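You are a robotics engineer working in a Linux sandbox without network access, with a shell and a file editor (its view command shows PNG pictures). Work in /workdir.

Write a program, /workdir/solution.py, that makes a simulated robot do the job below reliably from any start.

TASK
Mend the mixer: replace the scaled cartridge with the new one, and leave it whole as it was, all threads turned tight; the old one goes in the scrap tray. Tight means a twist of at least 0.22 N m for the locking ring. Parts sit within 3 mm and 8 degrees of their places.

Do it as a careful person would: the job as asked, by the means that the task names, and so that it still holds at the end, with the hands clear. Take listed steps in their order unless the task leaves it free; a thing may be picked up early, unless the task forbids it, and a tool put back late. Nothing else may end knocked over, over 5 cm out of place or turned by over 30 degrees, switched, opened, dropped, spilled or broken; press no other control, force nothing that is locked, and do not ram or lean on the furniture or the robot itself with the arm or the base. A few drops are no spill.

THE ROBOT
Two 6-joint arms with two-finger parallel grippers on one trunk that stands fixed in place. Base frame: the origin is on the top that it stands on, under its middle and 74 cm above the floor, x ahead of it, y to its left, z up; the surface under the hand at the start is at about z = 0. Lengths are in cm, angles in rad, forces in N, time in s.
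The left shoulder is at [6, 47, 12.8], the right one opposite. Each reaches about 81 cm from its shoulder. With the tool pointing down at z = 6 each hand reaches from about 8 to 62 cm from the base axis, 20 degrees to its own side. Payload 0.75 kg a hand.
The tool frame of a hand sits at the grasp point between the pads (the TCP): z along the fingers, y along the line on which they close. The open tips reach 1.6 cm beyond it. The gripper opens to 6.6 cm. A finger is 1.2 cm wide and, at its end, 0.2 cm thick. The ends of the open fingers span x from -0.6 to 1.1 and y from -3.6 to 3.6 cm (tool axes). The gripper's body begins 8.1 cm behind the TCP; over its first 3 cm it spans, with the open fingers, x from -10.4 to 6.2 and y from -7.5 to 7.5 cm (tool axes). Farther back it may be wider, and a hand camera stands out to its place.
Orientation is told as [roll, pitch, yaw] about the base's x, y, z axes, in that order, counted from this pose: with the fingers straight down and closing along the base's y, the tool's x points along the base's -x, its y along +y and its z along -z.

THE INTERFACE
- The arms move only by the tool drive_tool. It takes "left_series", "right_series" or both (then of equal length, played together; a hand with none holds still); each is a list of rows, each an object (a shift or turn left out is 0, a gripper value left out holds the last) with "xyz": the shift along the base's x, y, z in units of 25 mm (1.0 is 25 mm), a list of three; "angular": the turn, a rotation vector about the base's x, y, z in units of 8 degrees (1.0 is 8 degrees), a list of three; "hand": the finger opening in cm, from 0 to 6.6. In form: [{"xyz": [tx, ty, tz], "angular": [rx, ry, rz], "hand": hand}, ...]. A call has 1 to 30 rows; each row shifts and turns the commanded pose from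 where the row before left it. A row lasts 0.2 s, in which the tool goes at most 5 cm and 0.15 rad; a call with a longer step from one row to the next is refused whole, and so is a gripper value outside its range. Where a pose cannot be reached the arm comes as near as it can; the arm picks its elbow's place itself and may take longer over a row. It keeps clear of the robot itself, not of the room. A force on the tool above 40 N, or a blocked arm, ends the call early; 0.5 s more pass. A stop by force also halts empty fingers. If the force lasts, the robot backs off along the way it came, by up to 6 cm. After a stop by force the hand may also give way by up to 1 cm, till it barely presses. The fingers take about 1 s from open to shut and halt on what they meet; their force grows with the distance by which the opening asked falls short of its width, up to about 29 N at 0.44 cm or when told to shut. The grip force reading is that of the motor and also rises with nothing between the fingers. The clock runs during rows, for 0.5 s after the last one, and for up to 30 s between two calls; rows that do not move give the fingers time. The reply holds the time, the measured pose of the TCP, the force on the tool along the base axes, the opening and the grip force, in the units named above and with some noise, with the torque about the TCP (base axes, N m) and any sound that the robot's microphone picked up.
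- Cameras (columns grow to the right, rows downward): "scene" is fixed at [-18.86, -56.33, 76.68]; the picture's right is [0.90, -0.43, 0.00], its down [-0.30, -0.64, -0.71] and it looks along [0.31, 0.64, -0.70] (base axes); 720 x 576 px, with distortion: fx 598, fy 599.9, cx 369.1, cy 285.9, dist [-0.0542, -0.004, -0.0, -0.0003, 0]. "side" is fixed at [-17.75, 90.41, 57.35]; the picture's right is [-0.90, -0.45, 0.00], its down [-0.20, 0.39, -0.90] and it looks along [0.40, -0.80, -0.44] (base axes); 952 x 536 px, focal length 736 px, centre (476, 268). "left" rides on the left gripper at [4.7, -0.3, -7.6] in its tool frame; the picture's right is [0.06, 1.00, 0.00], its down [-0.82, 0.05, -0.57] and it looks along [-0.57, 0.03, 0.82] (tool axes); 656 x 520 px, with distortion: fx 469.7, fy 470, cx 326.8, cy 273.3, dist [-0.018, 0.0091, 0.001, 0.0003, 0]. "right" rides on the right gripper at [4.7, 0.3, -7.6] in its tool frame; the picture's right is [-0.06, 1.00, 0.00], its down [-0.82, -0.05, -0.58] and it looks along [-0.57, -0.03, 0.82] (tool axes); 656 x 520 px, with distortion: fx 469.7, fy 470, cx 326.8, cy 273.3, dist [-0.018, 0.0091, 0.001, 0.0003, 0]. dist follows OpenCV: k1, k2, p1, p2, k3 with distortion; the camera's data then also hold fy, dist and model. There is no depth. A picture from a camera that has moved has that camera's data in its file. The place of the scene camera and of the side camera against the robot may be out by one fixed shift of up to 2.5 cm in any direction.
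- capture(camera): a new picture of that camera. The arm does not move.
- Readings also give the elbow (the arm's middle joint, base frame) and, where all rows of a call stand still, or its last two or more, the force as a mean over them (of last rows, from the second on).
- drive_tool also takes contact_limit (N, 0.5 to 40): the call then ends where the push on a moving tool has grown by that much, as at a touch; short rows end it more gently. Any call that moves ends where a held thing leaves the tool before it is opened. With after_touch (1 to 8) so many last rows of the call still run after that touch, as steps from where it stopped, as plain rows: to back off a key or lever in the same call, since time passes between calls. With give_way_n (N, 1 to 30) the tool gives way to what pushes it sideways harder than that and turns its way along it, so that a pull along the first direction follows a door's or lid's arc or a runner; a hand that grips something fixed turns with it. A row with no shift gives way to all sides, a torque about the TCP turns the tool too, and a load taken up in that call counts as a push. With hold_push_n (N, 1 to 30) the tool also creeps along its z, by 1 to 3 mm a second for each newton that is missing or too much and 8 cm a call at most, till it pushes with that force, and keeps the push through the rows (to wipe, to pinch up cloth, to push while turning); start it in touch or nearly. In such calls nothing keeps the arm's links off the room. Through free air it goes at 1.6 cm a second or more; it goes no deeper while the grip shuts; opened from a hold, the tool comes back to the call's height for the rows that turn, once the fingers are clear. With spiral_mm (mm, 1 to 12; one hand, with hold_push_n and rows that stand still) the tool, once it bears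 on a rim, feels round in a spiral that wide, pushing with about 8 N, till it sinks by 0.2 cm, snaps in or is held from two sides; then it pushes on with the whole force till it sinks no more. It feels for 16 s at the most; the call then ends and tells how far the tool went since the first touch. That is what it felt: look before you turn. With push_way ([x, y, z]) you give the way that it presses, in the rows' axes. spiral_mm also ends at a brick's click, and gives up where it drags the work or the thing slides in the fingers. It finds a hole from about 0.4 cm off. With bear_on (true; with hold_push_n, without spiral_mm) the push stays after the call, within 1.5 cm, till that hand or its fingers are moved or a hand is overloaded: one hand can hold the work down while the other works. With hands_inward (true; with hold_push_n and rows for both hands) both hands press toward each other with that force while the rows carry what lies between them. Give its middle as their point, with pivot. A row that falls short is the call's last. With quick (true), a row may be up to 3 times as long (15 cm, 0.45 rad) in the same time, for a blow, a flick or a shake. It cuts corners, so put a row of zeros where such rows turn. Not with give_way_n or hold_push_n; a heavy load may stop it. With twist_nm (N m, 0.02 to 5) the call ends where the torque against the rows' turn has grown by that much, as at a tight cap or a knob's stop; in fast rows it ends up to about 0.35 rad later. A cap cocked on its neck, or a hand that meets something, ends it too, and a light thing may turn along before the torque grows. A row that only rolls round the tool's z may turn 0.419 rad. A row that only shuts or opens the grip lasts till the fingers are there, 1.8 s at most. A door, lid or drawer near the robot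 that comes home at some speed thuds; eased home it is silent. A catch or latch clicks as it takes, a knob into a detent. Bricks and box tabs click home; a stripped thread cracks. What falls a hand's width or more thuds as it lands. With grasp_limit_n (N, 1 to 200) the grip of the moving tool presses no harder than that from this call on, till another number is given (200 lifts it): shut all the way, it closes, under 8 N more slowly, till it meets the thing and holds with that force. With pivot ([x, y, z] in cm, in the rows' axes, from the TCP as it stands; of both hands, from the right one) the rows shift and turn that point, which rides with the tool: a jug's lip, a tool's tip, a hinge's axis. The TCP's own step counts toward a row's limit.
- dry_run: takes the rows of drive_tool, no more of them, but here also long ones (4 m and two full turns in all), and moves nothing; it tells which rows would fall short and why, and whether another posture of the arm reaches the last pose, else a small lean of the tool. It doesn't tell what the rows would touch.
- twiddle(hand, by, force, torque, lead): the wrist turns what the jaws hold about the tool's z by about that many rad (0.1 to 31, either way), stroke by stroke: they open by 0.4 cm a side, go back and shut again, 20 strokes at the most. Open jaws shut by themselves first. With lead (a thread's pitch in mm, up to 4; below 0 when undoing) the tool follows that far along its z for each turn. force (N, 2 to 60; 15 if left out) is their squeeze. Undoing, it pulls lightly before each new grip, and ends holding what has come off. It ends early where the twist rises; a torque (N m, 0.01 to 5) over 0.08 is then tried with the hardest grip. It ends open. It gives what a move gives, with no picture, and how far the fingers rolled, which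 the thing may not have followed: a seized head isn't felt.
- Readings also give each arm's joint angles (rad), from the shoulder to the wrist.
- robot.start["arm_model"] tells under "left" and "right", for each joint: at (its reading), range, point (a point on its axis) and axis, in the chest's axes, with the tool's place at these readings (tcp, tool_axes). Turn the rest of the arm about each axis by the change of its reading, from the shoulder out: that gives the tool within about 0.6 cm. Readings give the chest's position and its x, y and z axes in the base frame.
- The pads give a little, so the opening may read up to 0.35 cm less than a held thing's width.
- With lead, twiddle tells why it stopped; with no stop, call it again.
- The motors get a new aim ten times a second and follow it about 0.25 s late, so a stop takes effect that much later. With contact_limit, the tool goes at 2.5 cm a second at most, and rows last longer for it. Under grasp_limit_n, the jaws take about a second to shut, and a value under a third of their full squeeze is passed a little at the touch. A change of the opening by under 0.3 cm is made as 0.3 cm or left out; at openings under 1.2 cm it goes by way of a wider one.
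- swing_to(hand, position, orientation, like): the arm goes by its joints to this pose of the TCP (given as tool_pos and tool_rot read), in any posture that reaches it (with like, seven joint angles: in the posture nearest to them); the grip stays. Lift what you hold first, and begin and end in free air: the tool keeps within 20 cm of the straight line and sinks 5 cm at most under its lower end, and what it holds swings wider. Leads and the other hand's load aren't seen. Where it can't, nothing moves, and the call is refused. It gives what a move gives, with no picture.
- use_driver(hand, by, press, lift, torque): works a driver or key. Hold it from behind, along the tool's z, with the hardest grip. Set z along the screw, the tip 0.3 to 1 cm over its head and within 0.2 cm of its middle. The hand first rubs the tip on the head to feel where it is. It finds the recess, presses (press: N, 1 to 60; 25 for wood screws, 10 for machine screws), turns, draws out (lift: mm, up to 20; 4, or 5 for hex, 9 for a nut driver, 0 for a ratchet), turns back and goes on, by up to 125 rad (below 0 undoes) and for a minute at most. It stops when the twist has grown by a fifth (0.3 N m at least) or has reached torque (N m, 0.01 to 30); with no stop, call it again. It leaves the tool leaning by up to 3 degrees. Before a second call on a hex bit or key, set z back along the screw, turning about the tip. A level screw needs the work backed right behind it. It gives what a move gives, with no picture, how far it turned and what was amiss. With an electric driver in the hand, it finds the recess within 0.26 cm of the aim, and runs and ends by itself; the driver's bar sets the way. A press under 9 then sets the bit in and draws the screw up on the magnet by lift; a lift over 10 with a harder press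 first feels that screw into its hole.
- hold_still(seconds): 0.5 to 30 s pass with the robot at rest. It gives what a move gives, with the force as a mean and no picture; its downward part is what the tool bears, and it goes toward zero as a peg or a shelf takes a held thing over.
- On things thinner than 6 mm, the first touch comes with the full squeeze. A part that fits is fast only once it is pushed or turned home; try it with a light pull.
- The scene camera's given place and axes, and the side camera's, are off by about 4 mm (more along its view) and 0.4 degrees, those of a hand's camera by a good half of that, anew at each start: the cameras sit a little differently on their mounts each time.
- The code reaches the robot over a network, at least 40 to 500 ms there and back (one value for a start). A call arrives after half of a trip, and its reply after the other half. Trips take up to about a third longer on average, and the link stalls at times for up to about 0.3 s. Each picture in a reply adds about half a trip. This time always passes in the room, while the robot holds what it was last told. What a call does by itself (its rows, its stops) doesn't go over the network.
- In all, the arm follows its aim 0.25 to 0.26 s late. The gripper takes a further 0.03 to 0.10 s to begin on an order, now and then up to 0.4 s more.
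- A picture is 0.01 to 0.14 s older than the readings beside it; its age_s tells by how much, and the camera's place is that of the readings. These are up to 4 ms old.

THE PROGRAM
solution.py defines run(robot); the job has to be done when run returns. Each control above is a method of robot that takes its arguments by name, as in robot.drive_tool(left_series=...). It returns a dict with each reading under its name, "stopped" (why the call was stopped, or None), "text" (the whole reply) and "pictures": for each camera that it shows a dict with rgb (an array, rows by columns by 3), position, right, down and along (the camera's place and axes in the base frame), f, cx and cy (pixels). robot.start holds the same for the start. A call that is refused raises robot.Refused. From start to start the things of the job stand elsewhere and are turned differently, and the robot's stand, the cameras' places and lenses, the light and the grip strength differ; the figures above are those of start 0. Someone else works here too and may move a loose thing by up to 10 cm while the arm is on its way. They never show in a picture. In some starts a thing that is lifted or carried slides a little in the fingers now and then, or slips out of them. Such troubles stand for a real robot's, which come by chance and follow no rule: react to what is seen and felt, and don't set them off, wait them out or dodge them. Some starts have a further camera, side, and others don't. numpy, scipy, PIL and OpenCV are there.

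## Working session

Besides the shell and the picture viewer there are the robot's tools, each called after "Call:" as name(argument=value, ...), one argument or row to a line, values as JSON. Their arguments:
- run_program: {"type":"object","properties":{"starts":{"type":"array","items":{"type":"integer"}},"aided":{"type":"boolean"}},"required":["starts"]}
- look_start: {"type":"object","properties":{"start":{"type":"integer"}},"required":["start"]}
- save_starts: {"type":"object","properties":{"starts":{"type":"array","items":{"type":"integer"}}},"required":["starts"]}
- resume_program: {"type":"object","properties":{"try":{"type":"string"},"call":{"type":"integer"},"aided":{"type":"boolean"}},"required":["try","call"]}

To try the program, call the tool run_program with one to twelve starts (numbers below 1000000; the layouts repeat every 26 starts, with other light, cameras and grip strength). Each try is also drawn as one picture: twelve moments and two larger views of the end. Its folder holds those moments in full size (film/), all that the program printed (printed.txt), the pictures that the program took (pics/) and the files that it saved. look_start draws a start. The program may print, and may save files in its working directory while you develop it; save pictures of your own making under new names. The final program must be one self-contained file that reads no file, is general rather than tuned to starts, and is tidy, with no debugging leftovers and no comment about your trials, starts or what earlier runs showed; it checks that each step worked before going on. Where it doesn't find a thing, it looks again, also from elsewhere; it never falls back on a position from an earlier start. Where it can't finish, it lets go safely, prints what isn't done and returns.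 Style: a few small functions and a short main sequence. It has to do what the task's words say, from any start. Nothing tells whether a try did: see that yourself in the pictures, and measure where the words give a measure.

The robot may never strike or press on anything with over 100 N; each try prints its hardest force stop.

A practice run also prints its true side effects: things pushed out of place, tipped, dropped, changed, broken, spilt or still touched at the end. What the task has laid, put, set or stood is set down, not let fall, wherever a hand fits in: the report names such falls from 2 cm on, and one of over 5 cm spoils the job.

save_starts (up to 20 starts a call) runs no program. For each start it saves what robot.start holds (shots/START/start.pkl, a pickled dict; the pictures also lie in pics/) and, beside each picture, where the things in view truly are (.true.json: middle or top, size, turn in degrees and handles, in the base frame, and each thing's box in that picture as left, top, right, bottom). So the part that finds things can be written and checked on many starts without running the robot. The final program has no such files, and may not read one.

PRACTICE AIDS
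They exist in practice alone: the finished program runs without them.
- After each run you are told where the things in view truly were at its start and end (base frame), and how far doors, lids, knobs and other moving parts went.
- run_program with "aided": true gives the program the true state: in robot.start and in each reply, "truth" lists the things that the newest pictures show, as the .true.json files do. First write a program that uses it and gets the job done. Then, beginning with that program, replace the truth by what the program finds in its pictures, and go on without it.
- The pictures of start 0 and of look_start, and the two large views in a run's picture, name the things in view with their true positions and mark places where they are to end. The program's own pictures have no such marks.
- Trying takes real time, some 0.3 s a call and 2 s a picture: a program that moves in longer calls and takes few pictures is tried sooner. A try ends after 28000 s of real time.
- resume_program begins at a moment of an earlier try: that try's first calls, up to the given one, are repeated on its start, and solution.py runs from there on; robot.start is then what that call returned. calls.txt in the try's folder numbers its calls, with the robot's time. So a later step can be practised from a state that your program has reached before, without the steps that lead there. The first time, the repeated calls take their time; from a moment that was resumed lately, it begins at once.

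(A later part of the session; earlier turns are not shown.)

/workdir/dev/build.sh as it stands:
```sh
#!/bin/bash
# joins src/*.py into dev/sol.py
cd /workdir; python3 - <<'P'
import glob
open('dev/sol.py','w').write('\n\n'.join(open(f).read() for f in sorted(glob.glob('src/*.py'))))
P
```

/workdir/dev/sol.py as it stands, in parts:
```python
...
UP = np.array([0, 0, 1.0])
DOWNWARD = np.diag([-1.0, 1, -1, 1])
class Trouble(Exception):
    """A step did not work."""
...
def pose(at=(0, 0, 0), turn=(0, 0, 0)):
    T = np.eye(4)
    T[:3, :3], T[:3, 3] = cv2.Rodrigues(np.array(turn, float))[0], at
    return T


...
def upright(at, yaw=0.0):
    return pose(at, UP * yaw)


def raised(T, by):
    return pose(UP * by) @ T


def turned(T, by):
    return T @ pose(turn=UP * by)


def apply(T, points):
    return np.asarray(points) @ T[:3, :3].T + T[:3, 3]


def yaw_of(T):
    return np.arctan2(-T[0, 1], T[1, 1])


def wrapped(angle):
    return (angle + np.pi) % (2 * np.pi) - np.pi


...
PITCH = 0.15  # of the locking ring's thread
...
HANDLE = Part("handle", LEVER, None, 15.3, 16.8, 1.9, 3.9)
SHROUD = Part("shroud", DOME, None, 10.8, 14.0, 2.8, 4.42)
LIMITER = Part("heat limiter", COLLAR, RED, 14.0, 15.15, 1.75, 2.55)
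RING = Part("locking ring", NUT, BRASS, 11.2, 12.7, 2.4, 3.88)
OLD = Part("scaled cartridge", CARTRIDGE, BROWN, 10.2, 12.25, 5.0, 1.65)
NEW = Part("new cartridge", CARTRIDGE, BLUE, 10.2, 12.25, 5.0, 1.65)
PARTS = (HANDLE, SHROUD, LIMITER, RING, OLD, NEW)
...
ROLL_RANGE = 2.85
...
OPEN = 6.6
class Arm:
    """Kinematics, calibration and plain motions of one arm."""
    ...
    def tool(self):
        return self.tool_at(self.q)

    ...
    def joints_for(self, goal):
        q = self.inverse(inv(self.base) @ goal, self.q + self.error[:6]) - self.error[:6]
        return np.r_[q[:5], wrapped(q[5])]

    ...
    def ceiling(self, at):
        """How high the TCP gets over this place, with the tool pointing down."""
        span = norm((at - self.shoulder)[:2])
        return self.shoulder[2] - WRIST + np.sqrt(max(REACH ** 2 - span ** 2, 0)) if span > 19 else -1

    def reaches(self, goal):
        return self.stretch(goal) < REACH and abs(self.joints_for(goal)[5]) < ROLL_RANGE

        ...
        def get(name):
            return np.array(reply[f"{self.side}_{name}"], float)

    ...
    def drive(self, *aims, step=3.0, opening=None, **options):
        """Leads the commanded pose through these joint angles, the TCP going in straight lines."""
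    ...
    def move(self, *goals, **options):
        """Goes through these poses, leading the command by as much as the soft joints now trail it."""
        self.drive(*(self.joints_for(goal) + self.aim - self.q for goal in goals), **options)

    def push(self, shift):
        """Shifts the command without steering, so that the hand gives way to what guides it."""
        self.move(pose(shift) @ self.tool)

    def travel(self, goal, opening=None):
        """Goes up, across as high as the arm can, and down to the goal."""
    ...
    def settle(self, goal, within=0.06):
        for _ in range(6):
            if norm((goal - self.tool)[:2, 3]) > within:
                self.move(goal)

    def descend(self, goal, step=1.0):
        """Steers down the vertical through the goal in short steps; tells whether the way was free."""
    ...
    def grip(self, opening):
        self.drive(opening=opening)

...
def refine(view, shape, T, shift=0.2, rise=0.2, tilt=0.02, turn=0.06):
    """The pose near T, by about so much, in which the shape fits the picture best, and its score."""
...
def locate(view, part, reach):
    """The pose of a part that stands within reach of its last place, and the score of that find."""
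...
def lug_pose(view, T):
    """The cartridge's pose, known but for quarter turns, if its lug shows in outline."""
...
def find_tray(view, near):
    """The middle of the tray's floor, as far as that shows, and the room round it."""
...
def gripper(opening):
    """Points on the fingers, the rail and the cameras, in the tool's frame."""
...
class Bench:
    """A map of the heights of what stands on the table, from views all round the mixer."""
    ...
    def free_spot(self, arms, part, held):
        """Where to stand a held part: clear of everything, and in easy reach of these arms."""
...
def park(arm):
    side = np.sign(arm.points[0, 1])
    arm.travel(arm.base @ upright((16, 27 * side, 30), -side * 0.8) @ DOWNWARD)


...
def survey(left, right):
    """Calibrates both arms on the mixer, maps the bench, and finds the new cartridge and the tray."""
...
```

View /workdir/out/a.png

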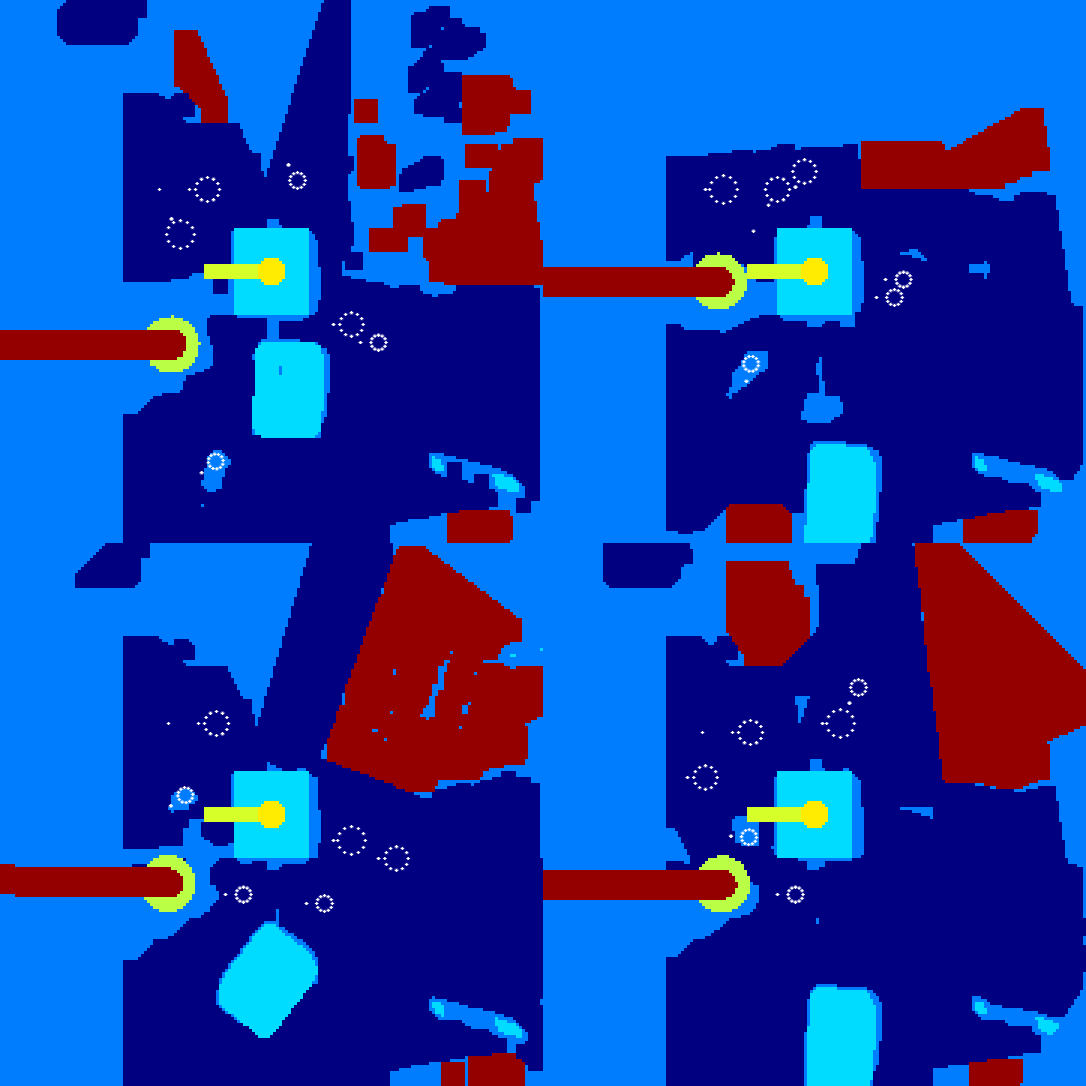

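```bash
cd /workdir && cat > src/f_handling.py <<'E'
# ---------------------------------------------------------------- taking and setting down

SEEN = 0.9  # the least score of a true find


def grasp_pose(part, T, turn=0.0):
    return turned(raised(T, part.grip), turn) @ DOWNWARD


def hover(arm, at, yaw, z=13, back=0):
    """The pose over a place, at this yaw or the nearest that the wrist allows."""
    for turn in (0, 0.5, -0.5):
        T = upright(at * [1, 1, 0], yaw + turn) @ pose((-back, 0, 0))
        T = raised(T, min(z, arm.ceiling(T[:3, 3]) - 0.5)) @ DOWNWARD
        if T[2, 3] > 8 and arm.reaches(T):
            return T
    return None


def search(arm, part, yaw):
    """Finds a part on the table, near its last place; looks from other sides and from higher up if need be."""
    for turn, z, back in ((0, 15, 2), (0, 24, 6), (2.1, 24, 5), (-2.1, 24, 5), (3.1, 24, 5), (1, 24, 0), (-1, 24, 0)):
        T = hover(arm, part.pose[:3, 3], yaw + turn, z if norm(part.pose[:2, 3]) > 14 else max(z, 21), back)
        if T is not None:
            arm.travel(T, OPEN)
            found, score = locate(arm.look(), part, 13)
            if score > SEEN:
                part.pose = found
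                return
    raise Trouble(f"the {part.name} is nowhere to be seen")


def find_lug(arm):
    """Looks down on the new cartridge from one side after another, till its lug shows."""
    for quarter in np.argsort(abs(wrapped(yaw_of(NEW.pose) + np.arange(4) * np.pi / 2 - yaw_of(arm.tool)))):
        T = hover(arm, NEW.pose[:3, 3], yaw_of(NEW.pose) + quarter * np.pi / 2, 14.5, 1)
        if T is not None:
            arm.travel(T)
            view = arm.look()
            found, score = locate(view, NEW, 2)
            lug = lug_pose(view, found) if score > SEEN else None
            if lug is not None:
                NEW.pose = lug
                return
    raise Trouble("the new cartridge's lug does not show")


def best_turn(arm, bench, part):
    """How to turn the hand against a part on the table: with room round it, and so that it can be fitted."""
    turns = np.radians([0, 180] if part is HANDLE else np.arange(-180, 180, 15))
    if arm.side == "left":
        turns = [turn for turn in turns if arm.reaches(grasp_pose(part, pose(UP * part.seat), turn))]
    turns = np.array([turn for turn in turns if arm.reaches(grasp_pose(part, part.pose, turn))])
    if not len(turns):
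        raise Trouble(f"the {arm.side} hand does not get at the {part.name}")
    room = bench.room(np.array([apply(grasp_pose(part, part.pose, turn), gripper(part.width + 2.2)) for turn in turns]), part)
    return turns[np.argmax(np.minimum(room, 2) - 0.1 * abs(turns))]


def close_on(arm, part):
    arm.grip(0)
    if abs(arm.opening - part.width) > 0.35:
        raise Trouble(f"the fingers missed the {part.name}")
    arm.load, arm.held = part, inv(arm.tool) @ part.pose


def check_hold(arm):
    """Measures how the part lies in the fingers."""
    view = arm.look()
    arm.load.pose, score = refine(view, arm.load.shape, arm.tool @ arm.held, tilt=0.03)
    arm.held = inv(arm.tool) @ arm.load.pose


def let_go(arm):
    part, arm.load = arm.load, None
    part.pose = arm.tool @ arm.held
    arm.grip(min(OPEN, part.width + 2))
    arm.move(raised(arm.tool, 4))


def pick_up(arm, bench, part):
    """Takes a part from the table, following it if someone has moved it."""
    search(arm, part, yaw_of(part.pose) if arm.side == "left" else np.pi / 2)
    if part is NEW and arm.side == "left":
        find_lug(arm)
    turn = best_turn(arm, bench, part)
    arm.travel(raised(grasp_pose(part, part.pose, turn), 4), min(OPEN, part.width + 2.2))
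    for height in (1.5, 0):
        found, score = refine(arm.look(), part.shape, part.pose, shift=0.3, tilt=0.005)
        if score < SEEN:
            raise Trouble(f"the {part.name} is no longer there")
        part.pose = found
        if not arm.descend(raised(grasp_pose(part, part.pose, turn), height)):
            raise Trouble(f"the hand met something on its way to the {part.name}")
    arm.settle(grasp_pose(part, part.pose, turn), 0.12)
    close_on(arm, part)
    arm.move(raised(arm.tool, 4))


def touch_down(arm, goal):
    """Lowers the load till the table bears it."""
    if arm.descend(raised(goal, 1), 1.5):
        for _ in range(14):
            arm.push(-0.15 * UP)
            if arm.force[2] > 7:
                return
    raise Trouble(f"the {arm.load.name} did not come to stand")


def set_down(arm, spot):
    part, goal = arm.load, spot @ inv(arm.held)
    arm.travel(raised(goal, 5))
    check_hold(arm)
    touch_down(arm, spot @ inv(arm.held))
    let_go(arm)
    part.pose = upright(part.pose[:3, 3], yaw_of(part.pose))


def bin_it(arm, bench):
    """Stands the held cartridge in the tray, wherever that is now."""
    yaw = np.arctan2(*(bench.tray - arm.shoulder)[1::-1])
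    for turn, z in ((0, 20), (0, 24), (1.5, 24), (-1.5, 24)):
        T = hover(arm, bench.tray, yaw + turn, z, 7)
        if T is not None:
            arm.travel(T)
            middle, room = find_tray(arm.look(), bench.tray)
            if room > 3:
                bench.tray = middle
                return set_down(arm, upright(middle + 0.4 * UP, yaw_of(arm.tool @ arm.held)))
    raise Trouble("the scrap tray is nowhere to be seen")
E
cat > src/g_mixer.py <<'E'
# ---------------------------------------------------------------- work on the mixer

def reach_for(arm, part, yaw=0.0):
    """Brings the open fingers round a part on the mixer, and notes exactly where it sits."""
    arm.travel(upright(21 * UP, yaw) @ DOWNWARD, min(OPEN, part.width + 2))
    goal = grasp_pose(part, pose(UP * part.seat), yaw)
    if not arm.descend(goal):
        raise Trouble(f"the hand met something on its way to the {part.name}")
    arm.settle(goal, 0.1)
    part.pose, score = refine(arm.look(), part.shape, pose(UP * part.seat), 0.12, 0.12, 0.005)
    if score < SEEN:
        raise Trouble(f"the {part.name} is not on the mixer")
    part.home = part.pose


def lift_off(arm):
    """Draws the held part straight up, clear of the mixer."""
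    while (arm.tool @ arm.held)[2, 3] < 17.8:
        arm.push(UP * 0.8)
        if arm.force[2] < -25:
            raise Trouble(f"the {arm.load.name} does not come off")


def roll(arm, angle, **options):
    """Rolls the wrist to this angle, following the thread."""
    lead = PITCH * (arm.q[5] - angle) / (2 * np.pi) if arm.load else 0
    aim = arm.aim + arm.joints_for(raised(arm.tool, lead)) - arm.q
    arm.drive(np.r_[aim[:5], angle], **options)


def regrip(arm, angle):
    """Lets go of the ring, rolls the wrist to this angle and grips the ring again."""
    RING.pose, arm.load = upright(np.r_[RING.home[:2, 3], (arm.tool @ arm.held)[2, 3]]), None
    arm.grip(5.4)
    roll(arm, angle)
    arm.settle(grasp_pose(RING, RING.pose, yaw_of(arm.tool)), 0.1)
    close_on(arm, RING)


def unscrew(arm):
    for _ in range(8):
        regrip(arm, ROLL_RANGE)
        roll(arm, -ROLL_RANGE)
        z, aim = arm.tool[2, 3], arm.aim
        for _ in range(5):
            arm.push(UP * 0.3)
            if arm.tool[2, 3] > z + 0.5:
                return
            if arm.force[2] < -12:
                break
        arm.drive(aim)
    raise Trouble("the locking ring does not come off its thread")


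def screw_tight(arm):
    """Turns the ring down till the twist rises, then makes sure that it is tight."""
    for _ in range(8):
        regrip(arm, -ROLL_RANGE)
        arm.push(-0.15 * UP)
        roll(arm, -ROLL_RANGE + 0.3)
        running = arm.twist
        roll(arm, ROLL_RANGE - 0.3, twist_nm=0.25)
        if arm.stopped:
            for _ in range(12):
                arm.drive(arm.aim + [0, 0, 0, 0, 0, 0.02])
                if arm.twist - running > 0.3:
                    arm.drive(np.r_[arm.aim[:5], arm.q[5]])
                    return
    raise Trouble("the locking ring does not get tight")


def take_off(arm, part):
    reach_for(arm, part)
    close_on(arm, part)
    if part is RING:
        unscrew(arm)
    lift_off(arm)
    if part is RING:
        arm.move(upright(arm.tool[:3, 3]) @ DOWNWARD)
        arm.held = inv(arm.tool) @ upright((arm.tool @ arm.held)[:3, 3])


def put_on(arm, part):
    """Lines the held part up over its place and lowers it there."""
    home = OLD.home if part is NEW else part.home
    above = 18 - part.seat if part is not NEW else 4
    arm.travel(raised(home @ inv(arm.held), above))
    check_hold(arm)
    goal = home @ inv(arm.held)
    mouth = raised(goal, part.mouth - part.seat + 0.3)
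    arm.descend(mouth, 0.7)
    arm.settle(mouth)
    arm.sounds = ""
    for _ in range(40):
        arm.push(-0.25 * UP)
        if arm.force[2] > (24 if part in (HANDLE, SHROUD) else 10) or "snap" in arm.sounds:
            break
    return (arm.tool - goal)[2, 3]


def refit(arm, part):
    short = put_on(arm, part)
    print(part.name, "short by", short, arm.sounds)
    arm.push(UP * min(0.5, arm.force[2] / 30))
    if part is RING:
        screw_tight(arm)
    let_go(arm)
    part.pose, score = refine(arm.look(), part.shape, pose(UP * part.seat), 0.12, 0.3, 0.02)
    print(part.name, "sits at", part.pose[:3, 3], score)


def run(robot):
    left, right = Arm(robot, "left"), Arm(robot, "right")
    bench = survey(left, right)
    for part in (HANDLE, SHROUD, LIMITER, RING):
        take_off(left, part)
        set_down(left, bench.free_spot([left], part, left.held))
    take_off(left, OLD)
    if left.ceiling(bench.tray) > 12:
        bin_it(left, bench)
    else:
        set_down(left, bench.free_spot([left, right], OLD, left.held))
        park(left)
        pick_up(right, bench, OLD)
        bin_it(right, bench)
        park(right)
    if left.ceiling(NEW.pose[:3, 3]) < 12:
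        park(left)
        pick_up(right, bench, NEW)
        set_down(right, bench.free_spot([right, left], NEW, right.held))
        park(right)
    for part in (NEW, RING, LIMITER, SHROUD, HANDLE):
        pick_up(left, bench, part)
        refit(left, part)
    park(left)
E
cat > dev/hook.py <<'E'
"""dev logging around sol.py"""
import sys,pickle,time,traceback,inspect,numpy as np,cv2
import sol
from sol import *
np.set_printoptions(precision=2,suppress=True,linewidth=200)
VIEWS=[];CALLS=[];STATE={};FITS=[];LAST={}
KEY={'handle':'handle','shroud':'shroud','heat limiter':'limiter','locking ring':'locking','scaled cartridge':'scaled','new cartridge':'new'}
def where():
    f=sys._getframe(2); names=[]
    while f:
        if f.f_code.co_filename.endswith(('sol.py','solution.py')) and f.f_code.co_name not in('run','drive','read','look','<genexpr>','<module>','<listcomp>','<lambda>'): names.append(f.f_code.co_name)
        f=f.f_back
    return '>'.join(names[::-1])
def true_pose(o):
    n=o['name']; M=STATE['M']
    return pose(np.array(o['centre'])-M,UP*np.radians(o['yaw']+90))@pose([3 if 'handle' in n else .15 if 'cartridge' in n else 0,0,-o['size'][2]/2])
def short(o):
    T=true_pose(o); return f"{o['name'].split()[-1] if 'cartr' not in o['name'] else o['name'][:3]} {T[:3,3]} yaw={wrapped(yaw_of(T))*57.3:.0f} tilt={o.get('tilt')}"
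def note(truth):
    if not truth: return
    STATE['truth']=truth
    if 'M' not in STATE:
        o=[o for o in truth if 'shroud' in o['name']]
        if not o: return
        STATE['M']=np.array(o[0]['centre'])*[1,1,0]
    out=[]
    for o in truth:
        if any(k in o['name'] for k in list(KEY.values())+['tray']):
            s=short(o)
            if LAST.get(o['name'])!=s: out.append(s)
            LAST[o['name']]=s
    return ' | '.join(out)
def install(robot,verbose=True):
    sys.stdout=open('out.txt','w',buffering=1); STATE['t0']=time.time()
    print(note(robot.start.get('truth')))
    read,look=Arm.read,Arm.look
    def read2(self,r):
        load=self.load
        try: read(self,r)
        finally:
          if hasattr(self,'aim'):
            STATE['n']=STATE.get('n',0)+1; STATE[self.side]=self
            T=self.tool; w=where(); tr=note(r.get('truth'))
            CALLS.append(dict(n=STATE['n'],side=self.side,t=r['t'],q=self.q,aim=self.aim,F=self.force,T=np.array(r[self.side+'_torque']),w=self.opening,where=w,stopped=r['stopped'],tool=T,truth=r.get('truth'),load=load and load.name,held=self.held))
            extra={k:str(v)[:300] for k,v in r.items() if k in('stopped','heard') and v}
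            foot=f" foot={(T@self.held)[:3,3]}" if load else ''
            if verbose: print(f"#{STATE['n']} {self.side[0]} {r['t']:.0f} {w} p={T[:3,3]} tilt={np.degrees(T[:2,2]).round(1)} yaw={np.degrees(yaw_of(T)):.0f} F={self.force} Tz={self.twist} w={self.opening}{foot}",extra or '',('T: '+tr) if tr else '')
    def look2(self):
        cap=self.robot.capture; got={}
        class P:
            def capture(_,**k): got.update(cap(**k)); return got
        robot=self.robot; self.robot=P()
        try: v=look(self)
        finally: self.robot=robot
        STATE['n']=STATE.get('n',0)+1
        v.tag=where(); v.truth=got.get('truth'); v.opening=self.opening; v.n=STATE['n']; v.i=len(VIEWS); VIEWS.append(v); tr=note(v.truth)
        if verbose: print(f"#{STATE['n']} VIEW {len(VIEWS)-1} {v.tag}",('T: '+tr) if tr else '')
        return v
    Arm.read,Arm.look=read2,look2
    Arm.__getstate__=lambda s:{k:v for k,v in s.__dict__.items() if k not in('robot','reply','load')}
    def wrap(name):
        f=getattr(sol,name)
        def g(*a,**k):
            STATE['depth']=STATE.get('depth',0)+1
            try: r=f(*a,**k)
            finally: STATE['depth']-=1
            if not STATE['depth']:
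                if name in('refine','locate'):
                    shape=a[1].shape if name=='locate' else a[1]; T=r[0]
                    FITS.append(dict(view=a[0].i,shape=shape,T=T,score=r[1],kind=name,prior=a[2] if name=='refine' else a[1].pose,part=a[1].name if name=='locate' else None))
                    print(f'   {name} v{a[0].i} {T[:3,3]} yaw={np.degrees(yaw_of(T)):.1f} tilt={np.degrees(T[:2,2]).round(1)} score={r[1]:.2f}')
                elif name=='lug_pose': print('   lug',None if r is None else np.degrees(yaw_of(r)))
                elif name=='calibrate': print('   calibrate',r,np.degrees(a[0].error[:6]),a[0].error[6:])
                else: print('  ',name,r)
            return r
        setattr(sol,name,g)
    for n in('refine','locate','lug_pose','calibrate','find_tray'): wrap(n)
    init=Bench.__init__
    def init2(self,*a): init(self,*a); STATE['bench']=self
    Bench.__init__=init2
def dump(**k):
    for v in VIEWS: v.rgb=None if 0 else v.rgb
    pickle.dump(dict(views=VIEWS,calls=CALLS,fits=FITS,L=STATE.get('left'),R=STATE.get('right'),bench=STATE.get('bench'),M=STATE.get('M'),parts=[(p.pose,p.home) for p in PARTS],**k),open('log.pkl','wb'))
    print('END real',round(time.time()-STATE['t0']),'calls',STATE.get('n'))
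def go(robot,f):
    install(robot)
    try: f(robot)
    except BaseException: traceback.print_exc(file=sys.stdout)
    finally: dump(start=robot.start.get('truth'))
E
cat > solution.py <<'E'
import sys; sys.path.insert(0,'/workdir/dev')
import hook, sol
def run(robot): hook.go(robot, sol.run)
E
dev/build.sh; python3 -c "
import sys; sys.path.insert(0,'dev'); import hook"; df -h /workdir | tail -1; du -sh runs
```

```text
/dev/vda        252G  2.2G   80G   3% /
588M	runs
```

Call:
run_program(
  starts=[0,5,7,13],
  aided=true,
)

```text
start 0: the program ran to its end; ended at 159 s after 119 calls; force stops 0; side effects: mx ring is still touched; picture: runs/014_start0/film.png
truly, at the start (base frame, cm): new cartridge middle [23.8, -2.8, 3.3], turned -170.0 degrees; mixer shroud middle [16.0, 7.0, 13.0], turned -90.0 degrees; mixer handle middle [13.0, 7.0, 16.5], turned -90.0 degrees; scrap top [11.6, -23.1, 0.4], turned 97.0 degrees; mixer leaflet middle [46.0, 37.6, 13.3], turned -86.0 degrees; scrap tray middle [11.6, -23.1, 1.4], turned 97.0 degrees; marker pen middle [49.0, -26.0, 0.9], turned -15.0 degrees
truly, at the end (base frame, cm): new cartridge middle [23.8, -2.8, 3.3], turned -170.0 degrees; heat limiter middle [16.0, 7.0, 14.4], turned -90.0 degrees; locking ring middle [16.0, 7.0, 12.6], turned -90.0 degrees; mixer shroud middle [18.4, 22.2, 2.2], turned -90.0 degrees; mixer handle middle [7.8, 26.4, 1.2], turned -91.0 degrees; scaled cartridge middle [15.8, 7.0, 13.5], turned -90.0 degrees; scrap top [11.6, -23.1, 0.4], turned 97.0 degrees; scrap tray middle [11.6, -23.1, 1.4], turned 97.0 degrees; mixer leaflet middle [46.0, 37.6, 13.3], turned -86.0 degrees; marker pen middle [49.0, -26.0, 0.9], turned -15.0 degrees

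start 5: the program ran to its end; ended at 177 s after 96 calls; force stops 0; side effects: none; picture: runs/014_start5/film.png
truly, at the start (base frame, cm): new cartridge middle [7.1, -19.3, 3.3], turned 154.0 degrees; mixer shroud middle [16.0, 12.0, 13.0], turned -90.0 degrees; mixer handle middle [13.0, 12.0, 16.5], turned -90.0 degrees; scrap top [18.6, -5.9, 0.4], turned 87.0 degrees; mixer leaflet middle [37.1, 32.0, 13.3], turned -91.0 degrees; notebook middle [47.0, -36.0, 0.7], turned -82.0 degrees
truly, at the end (base frame, cm): new cartridge middle [7.1, -19.3, 3.3], turned 154.0 degrees; heat limiter middle [16.0, 12.0, 14.4], turned -90.0 degrees; locking ring middle [16.0, 12.0, 12.6], turned -90.0 degrees; mixer shroud middle [24.6, 20.0, 2.3], turned -140.0 degrees; mixer handle middle [8.7, 26.9, 1.2], turned -89.0 degrees; scaled cartridge middle [15.8, 12.0, 13.5], turned -90.0 degrees; scrap top [18.6, -5.9, 0.4], turned 87.0 degrees; mixer leaflet middle [37.1, 32.0, 13.3], turned -91.0 degrees; scrap tray middle [18.6, -5.9, 1.4], turned 87.0 degrees; notebook middle [47.0, -36.0, 0.7], turned -82.0 degrees; marker pen middle [49.0, -21.0, 0.9], turned -15.0 degrees

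start 7: the program ran to its end; ended at 241 s after 162 calls; force stops 0; side effects: mx ring is still touched; picture: runs/014_start7/film.png
truly, at the start (base frame, cm): new cartridge middle [5.8, -13.6, 3.3], turned 79.0 degrees; mixer shroud middle [16.0, 2.0, 13.0], turned -90.0 degrees; mixer handle middle [13.0, 2.0, 16.5], turned -90.0 degrees; scrap top [20.0, -33.0, 0.4], turned -94.0 degrees; mixer leaflet middle [32.1, 36.9, 13.3], turned -88.0 degrees; notebook middle [47.0, -46.0, 0.7], turned -82.0 degrees; scrap tray middle [20.0, -33.0, 1.4], turned -94.0 degrees; marker pen middle [49.0, -31.0, 0.9], turned -15.0 degrees
truly, at the end (base frame, cm): new cartridge middle [5.8, -13.6, 3.3], turned 79.0 degrees; heat limiter middle [2.6, 16.9, 0.5], turned -90.0 degrees; locking ring middle [16.0, 2.0, 12.6], turned -102.0 degrees; mixer shroud middle [9.9, 17.0, 2.2], turned -90.0 degrees; mixer handle middle [7.0, 25.9, 1.2], turned -89.0 degrees; scaled cartridge middle [15.8, 2.0, 13.5], turned -90.0 degrees; scrap top [20.0, -33.0, 0.4], turned -94.0 degrees; scrap tray middle [20.0, -33.0, 1.4], turned -94.0 degrees; mixer leaflet middle [32.1, 36.9, 13.3], turned -88.0 degrees; marker pen middle [49.0, -31.0, 0.9], turned -15.0 degrees

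start 13: the program ran to its end; ended at 68 s after 46 calls; force stops 0; side effects: none; picture: runs/014_start13/film.png
truly, at the start (base frame, cm): new cartridge middle [1.8, 14.9, 3.3], turned -48.0 degrees; mixer shroud middle [16.0, 12.0, 13.0], turned -90.0 degrees; mixer handle middle [13.0, 12.0, 16.5], turned -90.0 degrees; scrap top [15.3, -13.2, 0.4], turned -127.0 degrees; mixer leaflet middle [39.9, 37.9, 13.3], turned -110.0 degrees; notebook middle [47.0, -36.0, 0.7], turned -82.0 degrees
truly, at the end (base frame, cm): new cartridge middle [1.8, 14.9, 3.3], turned -48.0 degrees; mixer shroud middle [16.0, 12.0, 13.0], turned -90.0 degrees; mixer handle middle [13.0, 12.0, 16.5], turned -90.0 degrees; scrap top [15.3, -13.2, 0.4], turned -127.0 degrees; scrap tray middle [15.3, -13.2, 1.4], turned -127.0 degrees; notebook middle [47.0, -36.0, 0.7], turned -82.0 degrees; mixer leaflet middle [39.9, 37.9, 13.3], turned -110.0 degrees; marker pen middle [49.0, -21.0, 0.9], turned -15.0 degrees
```

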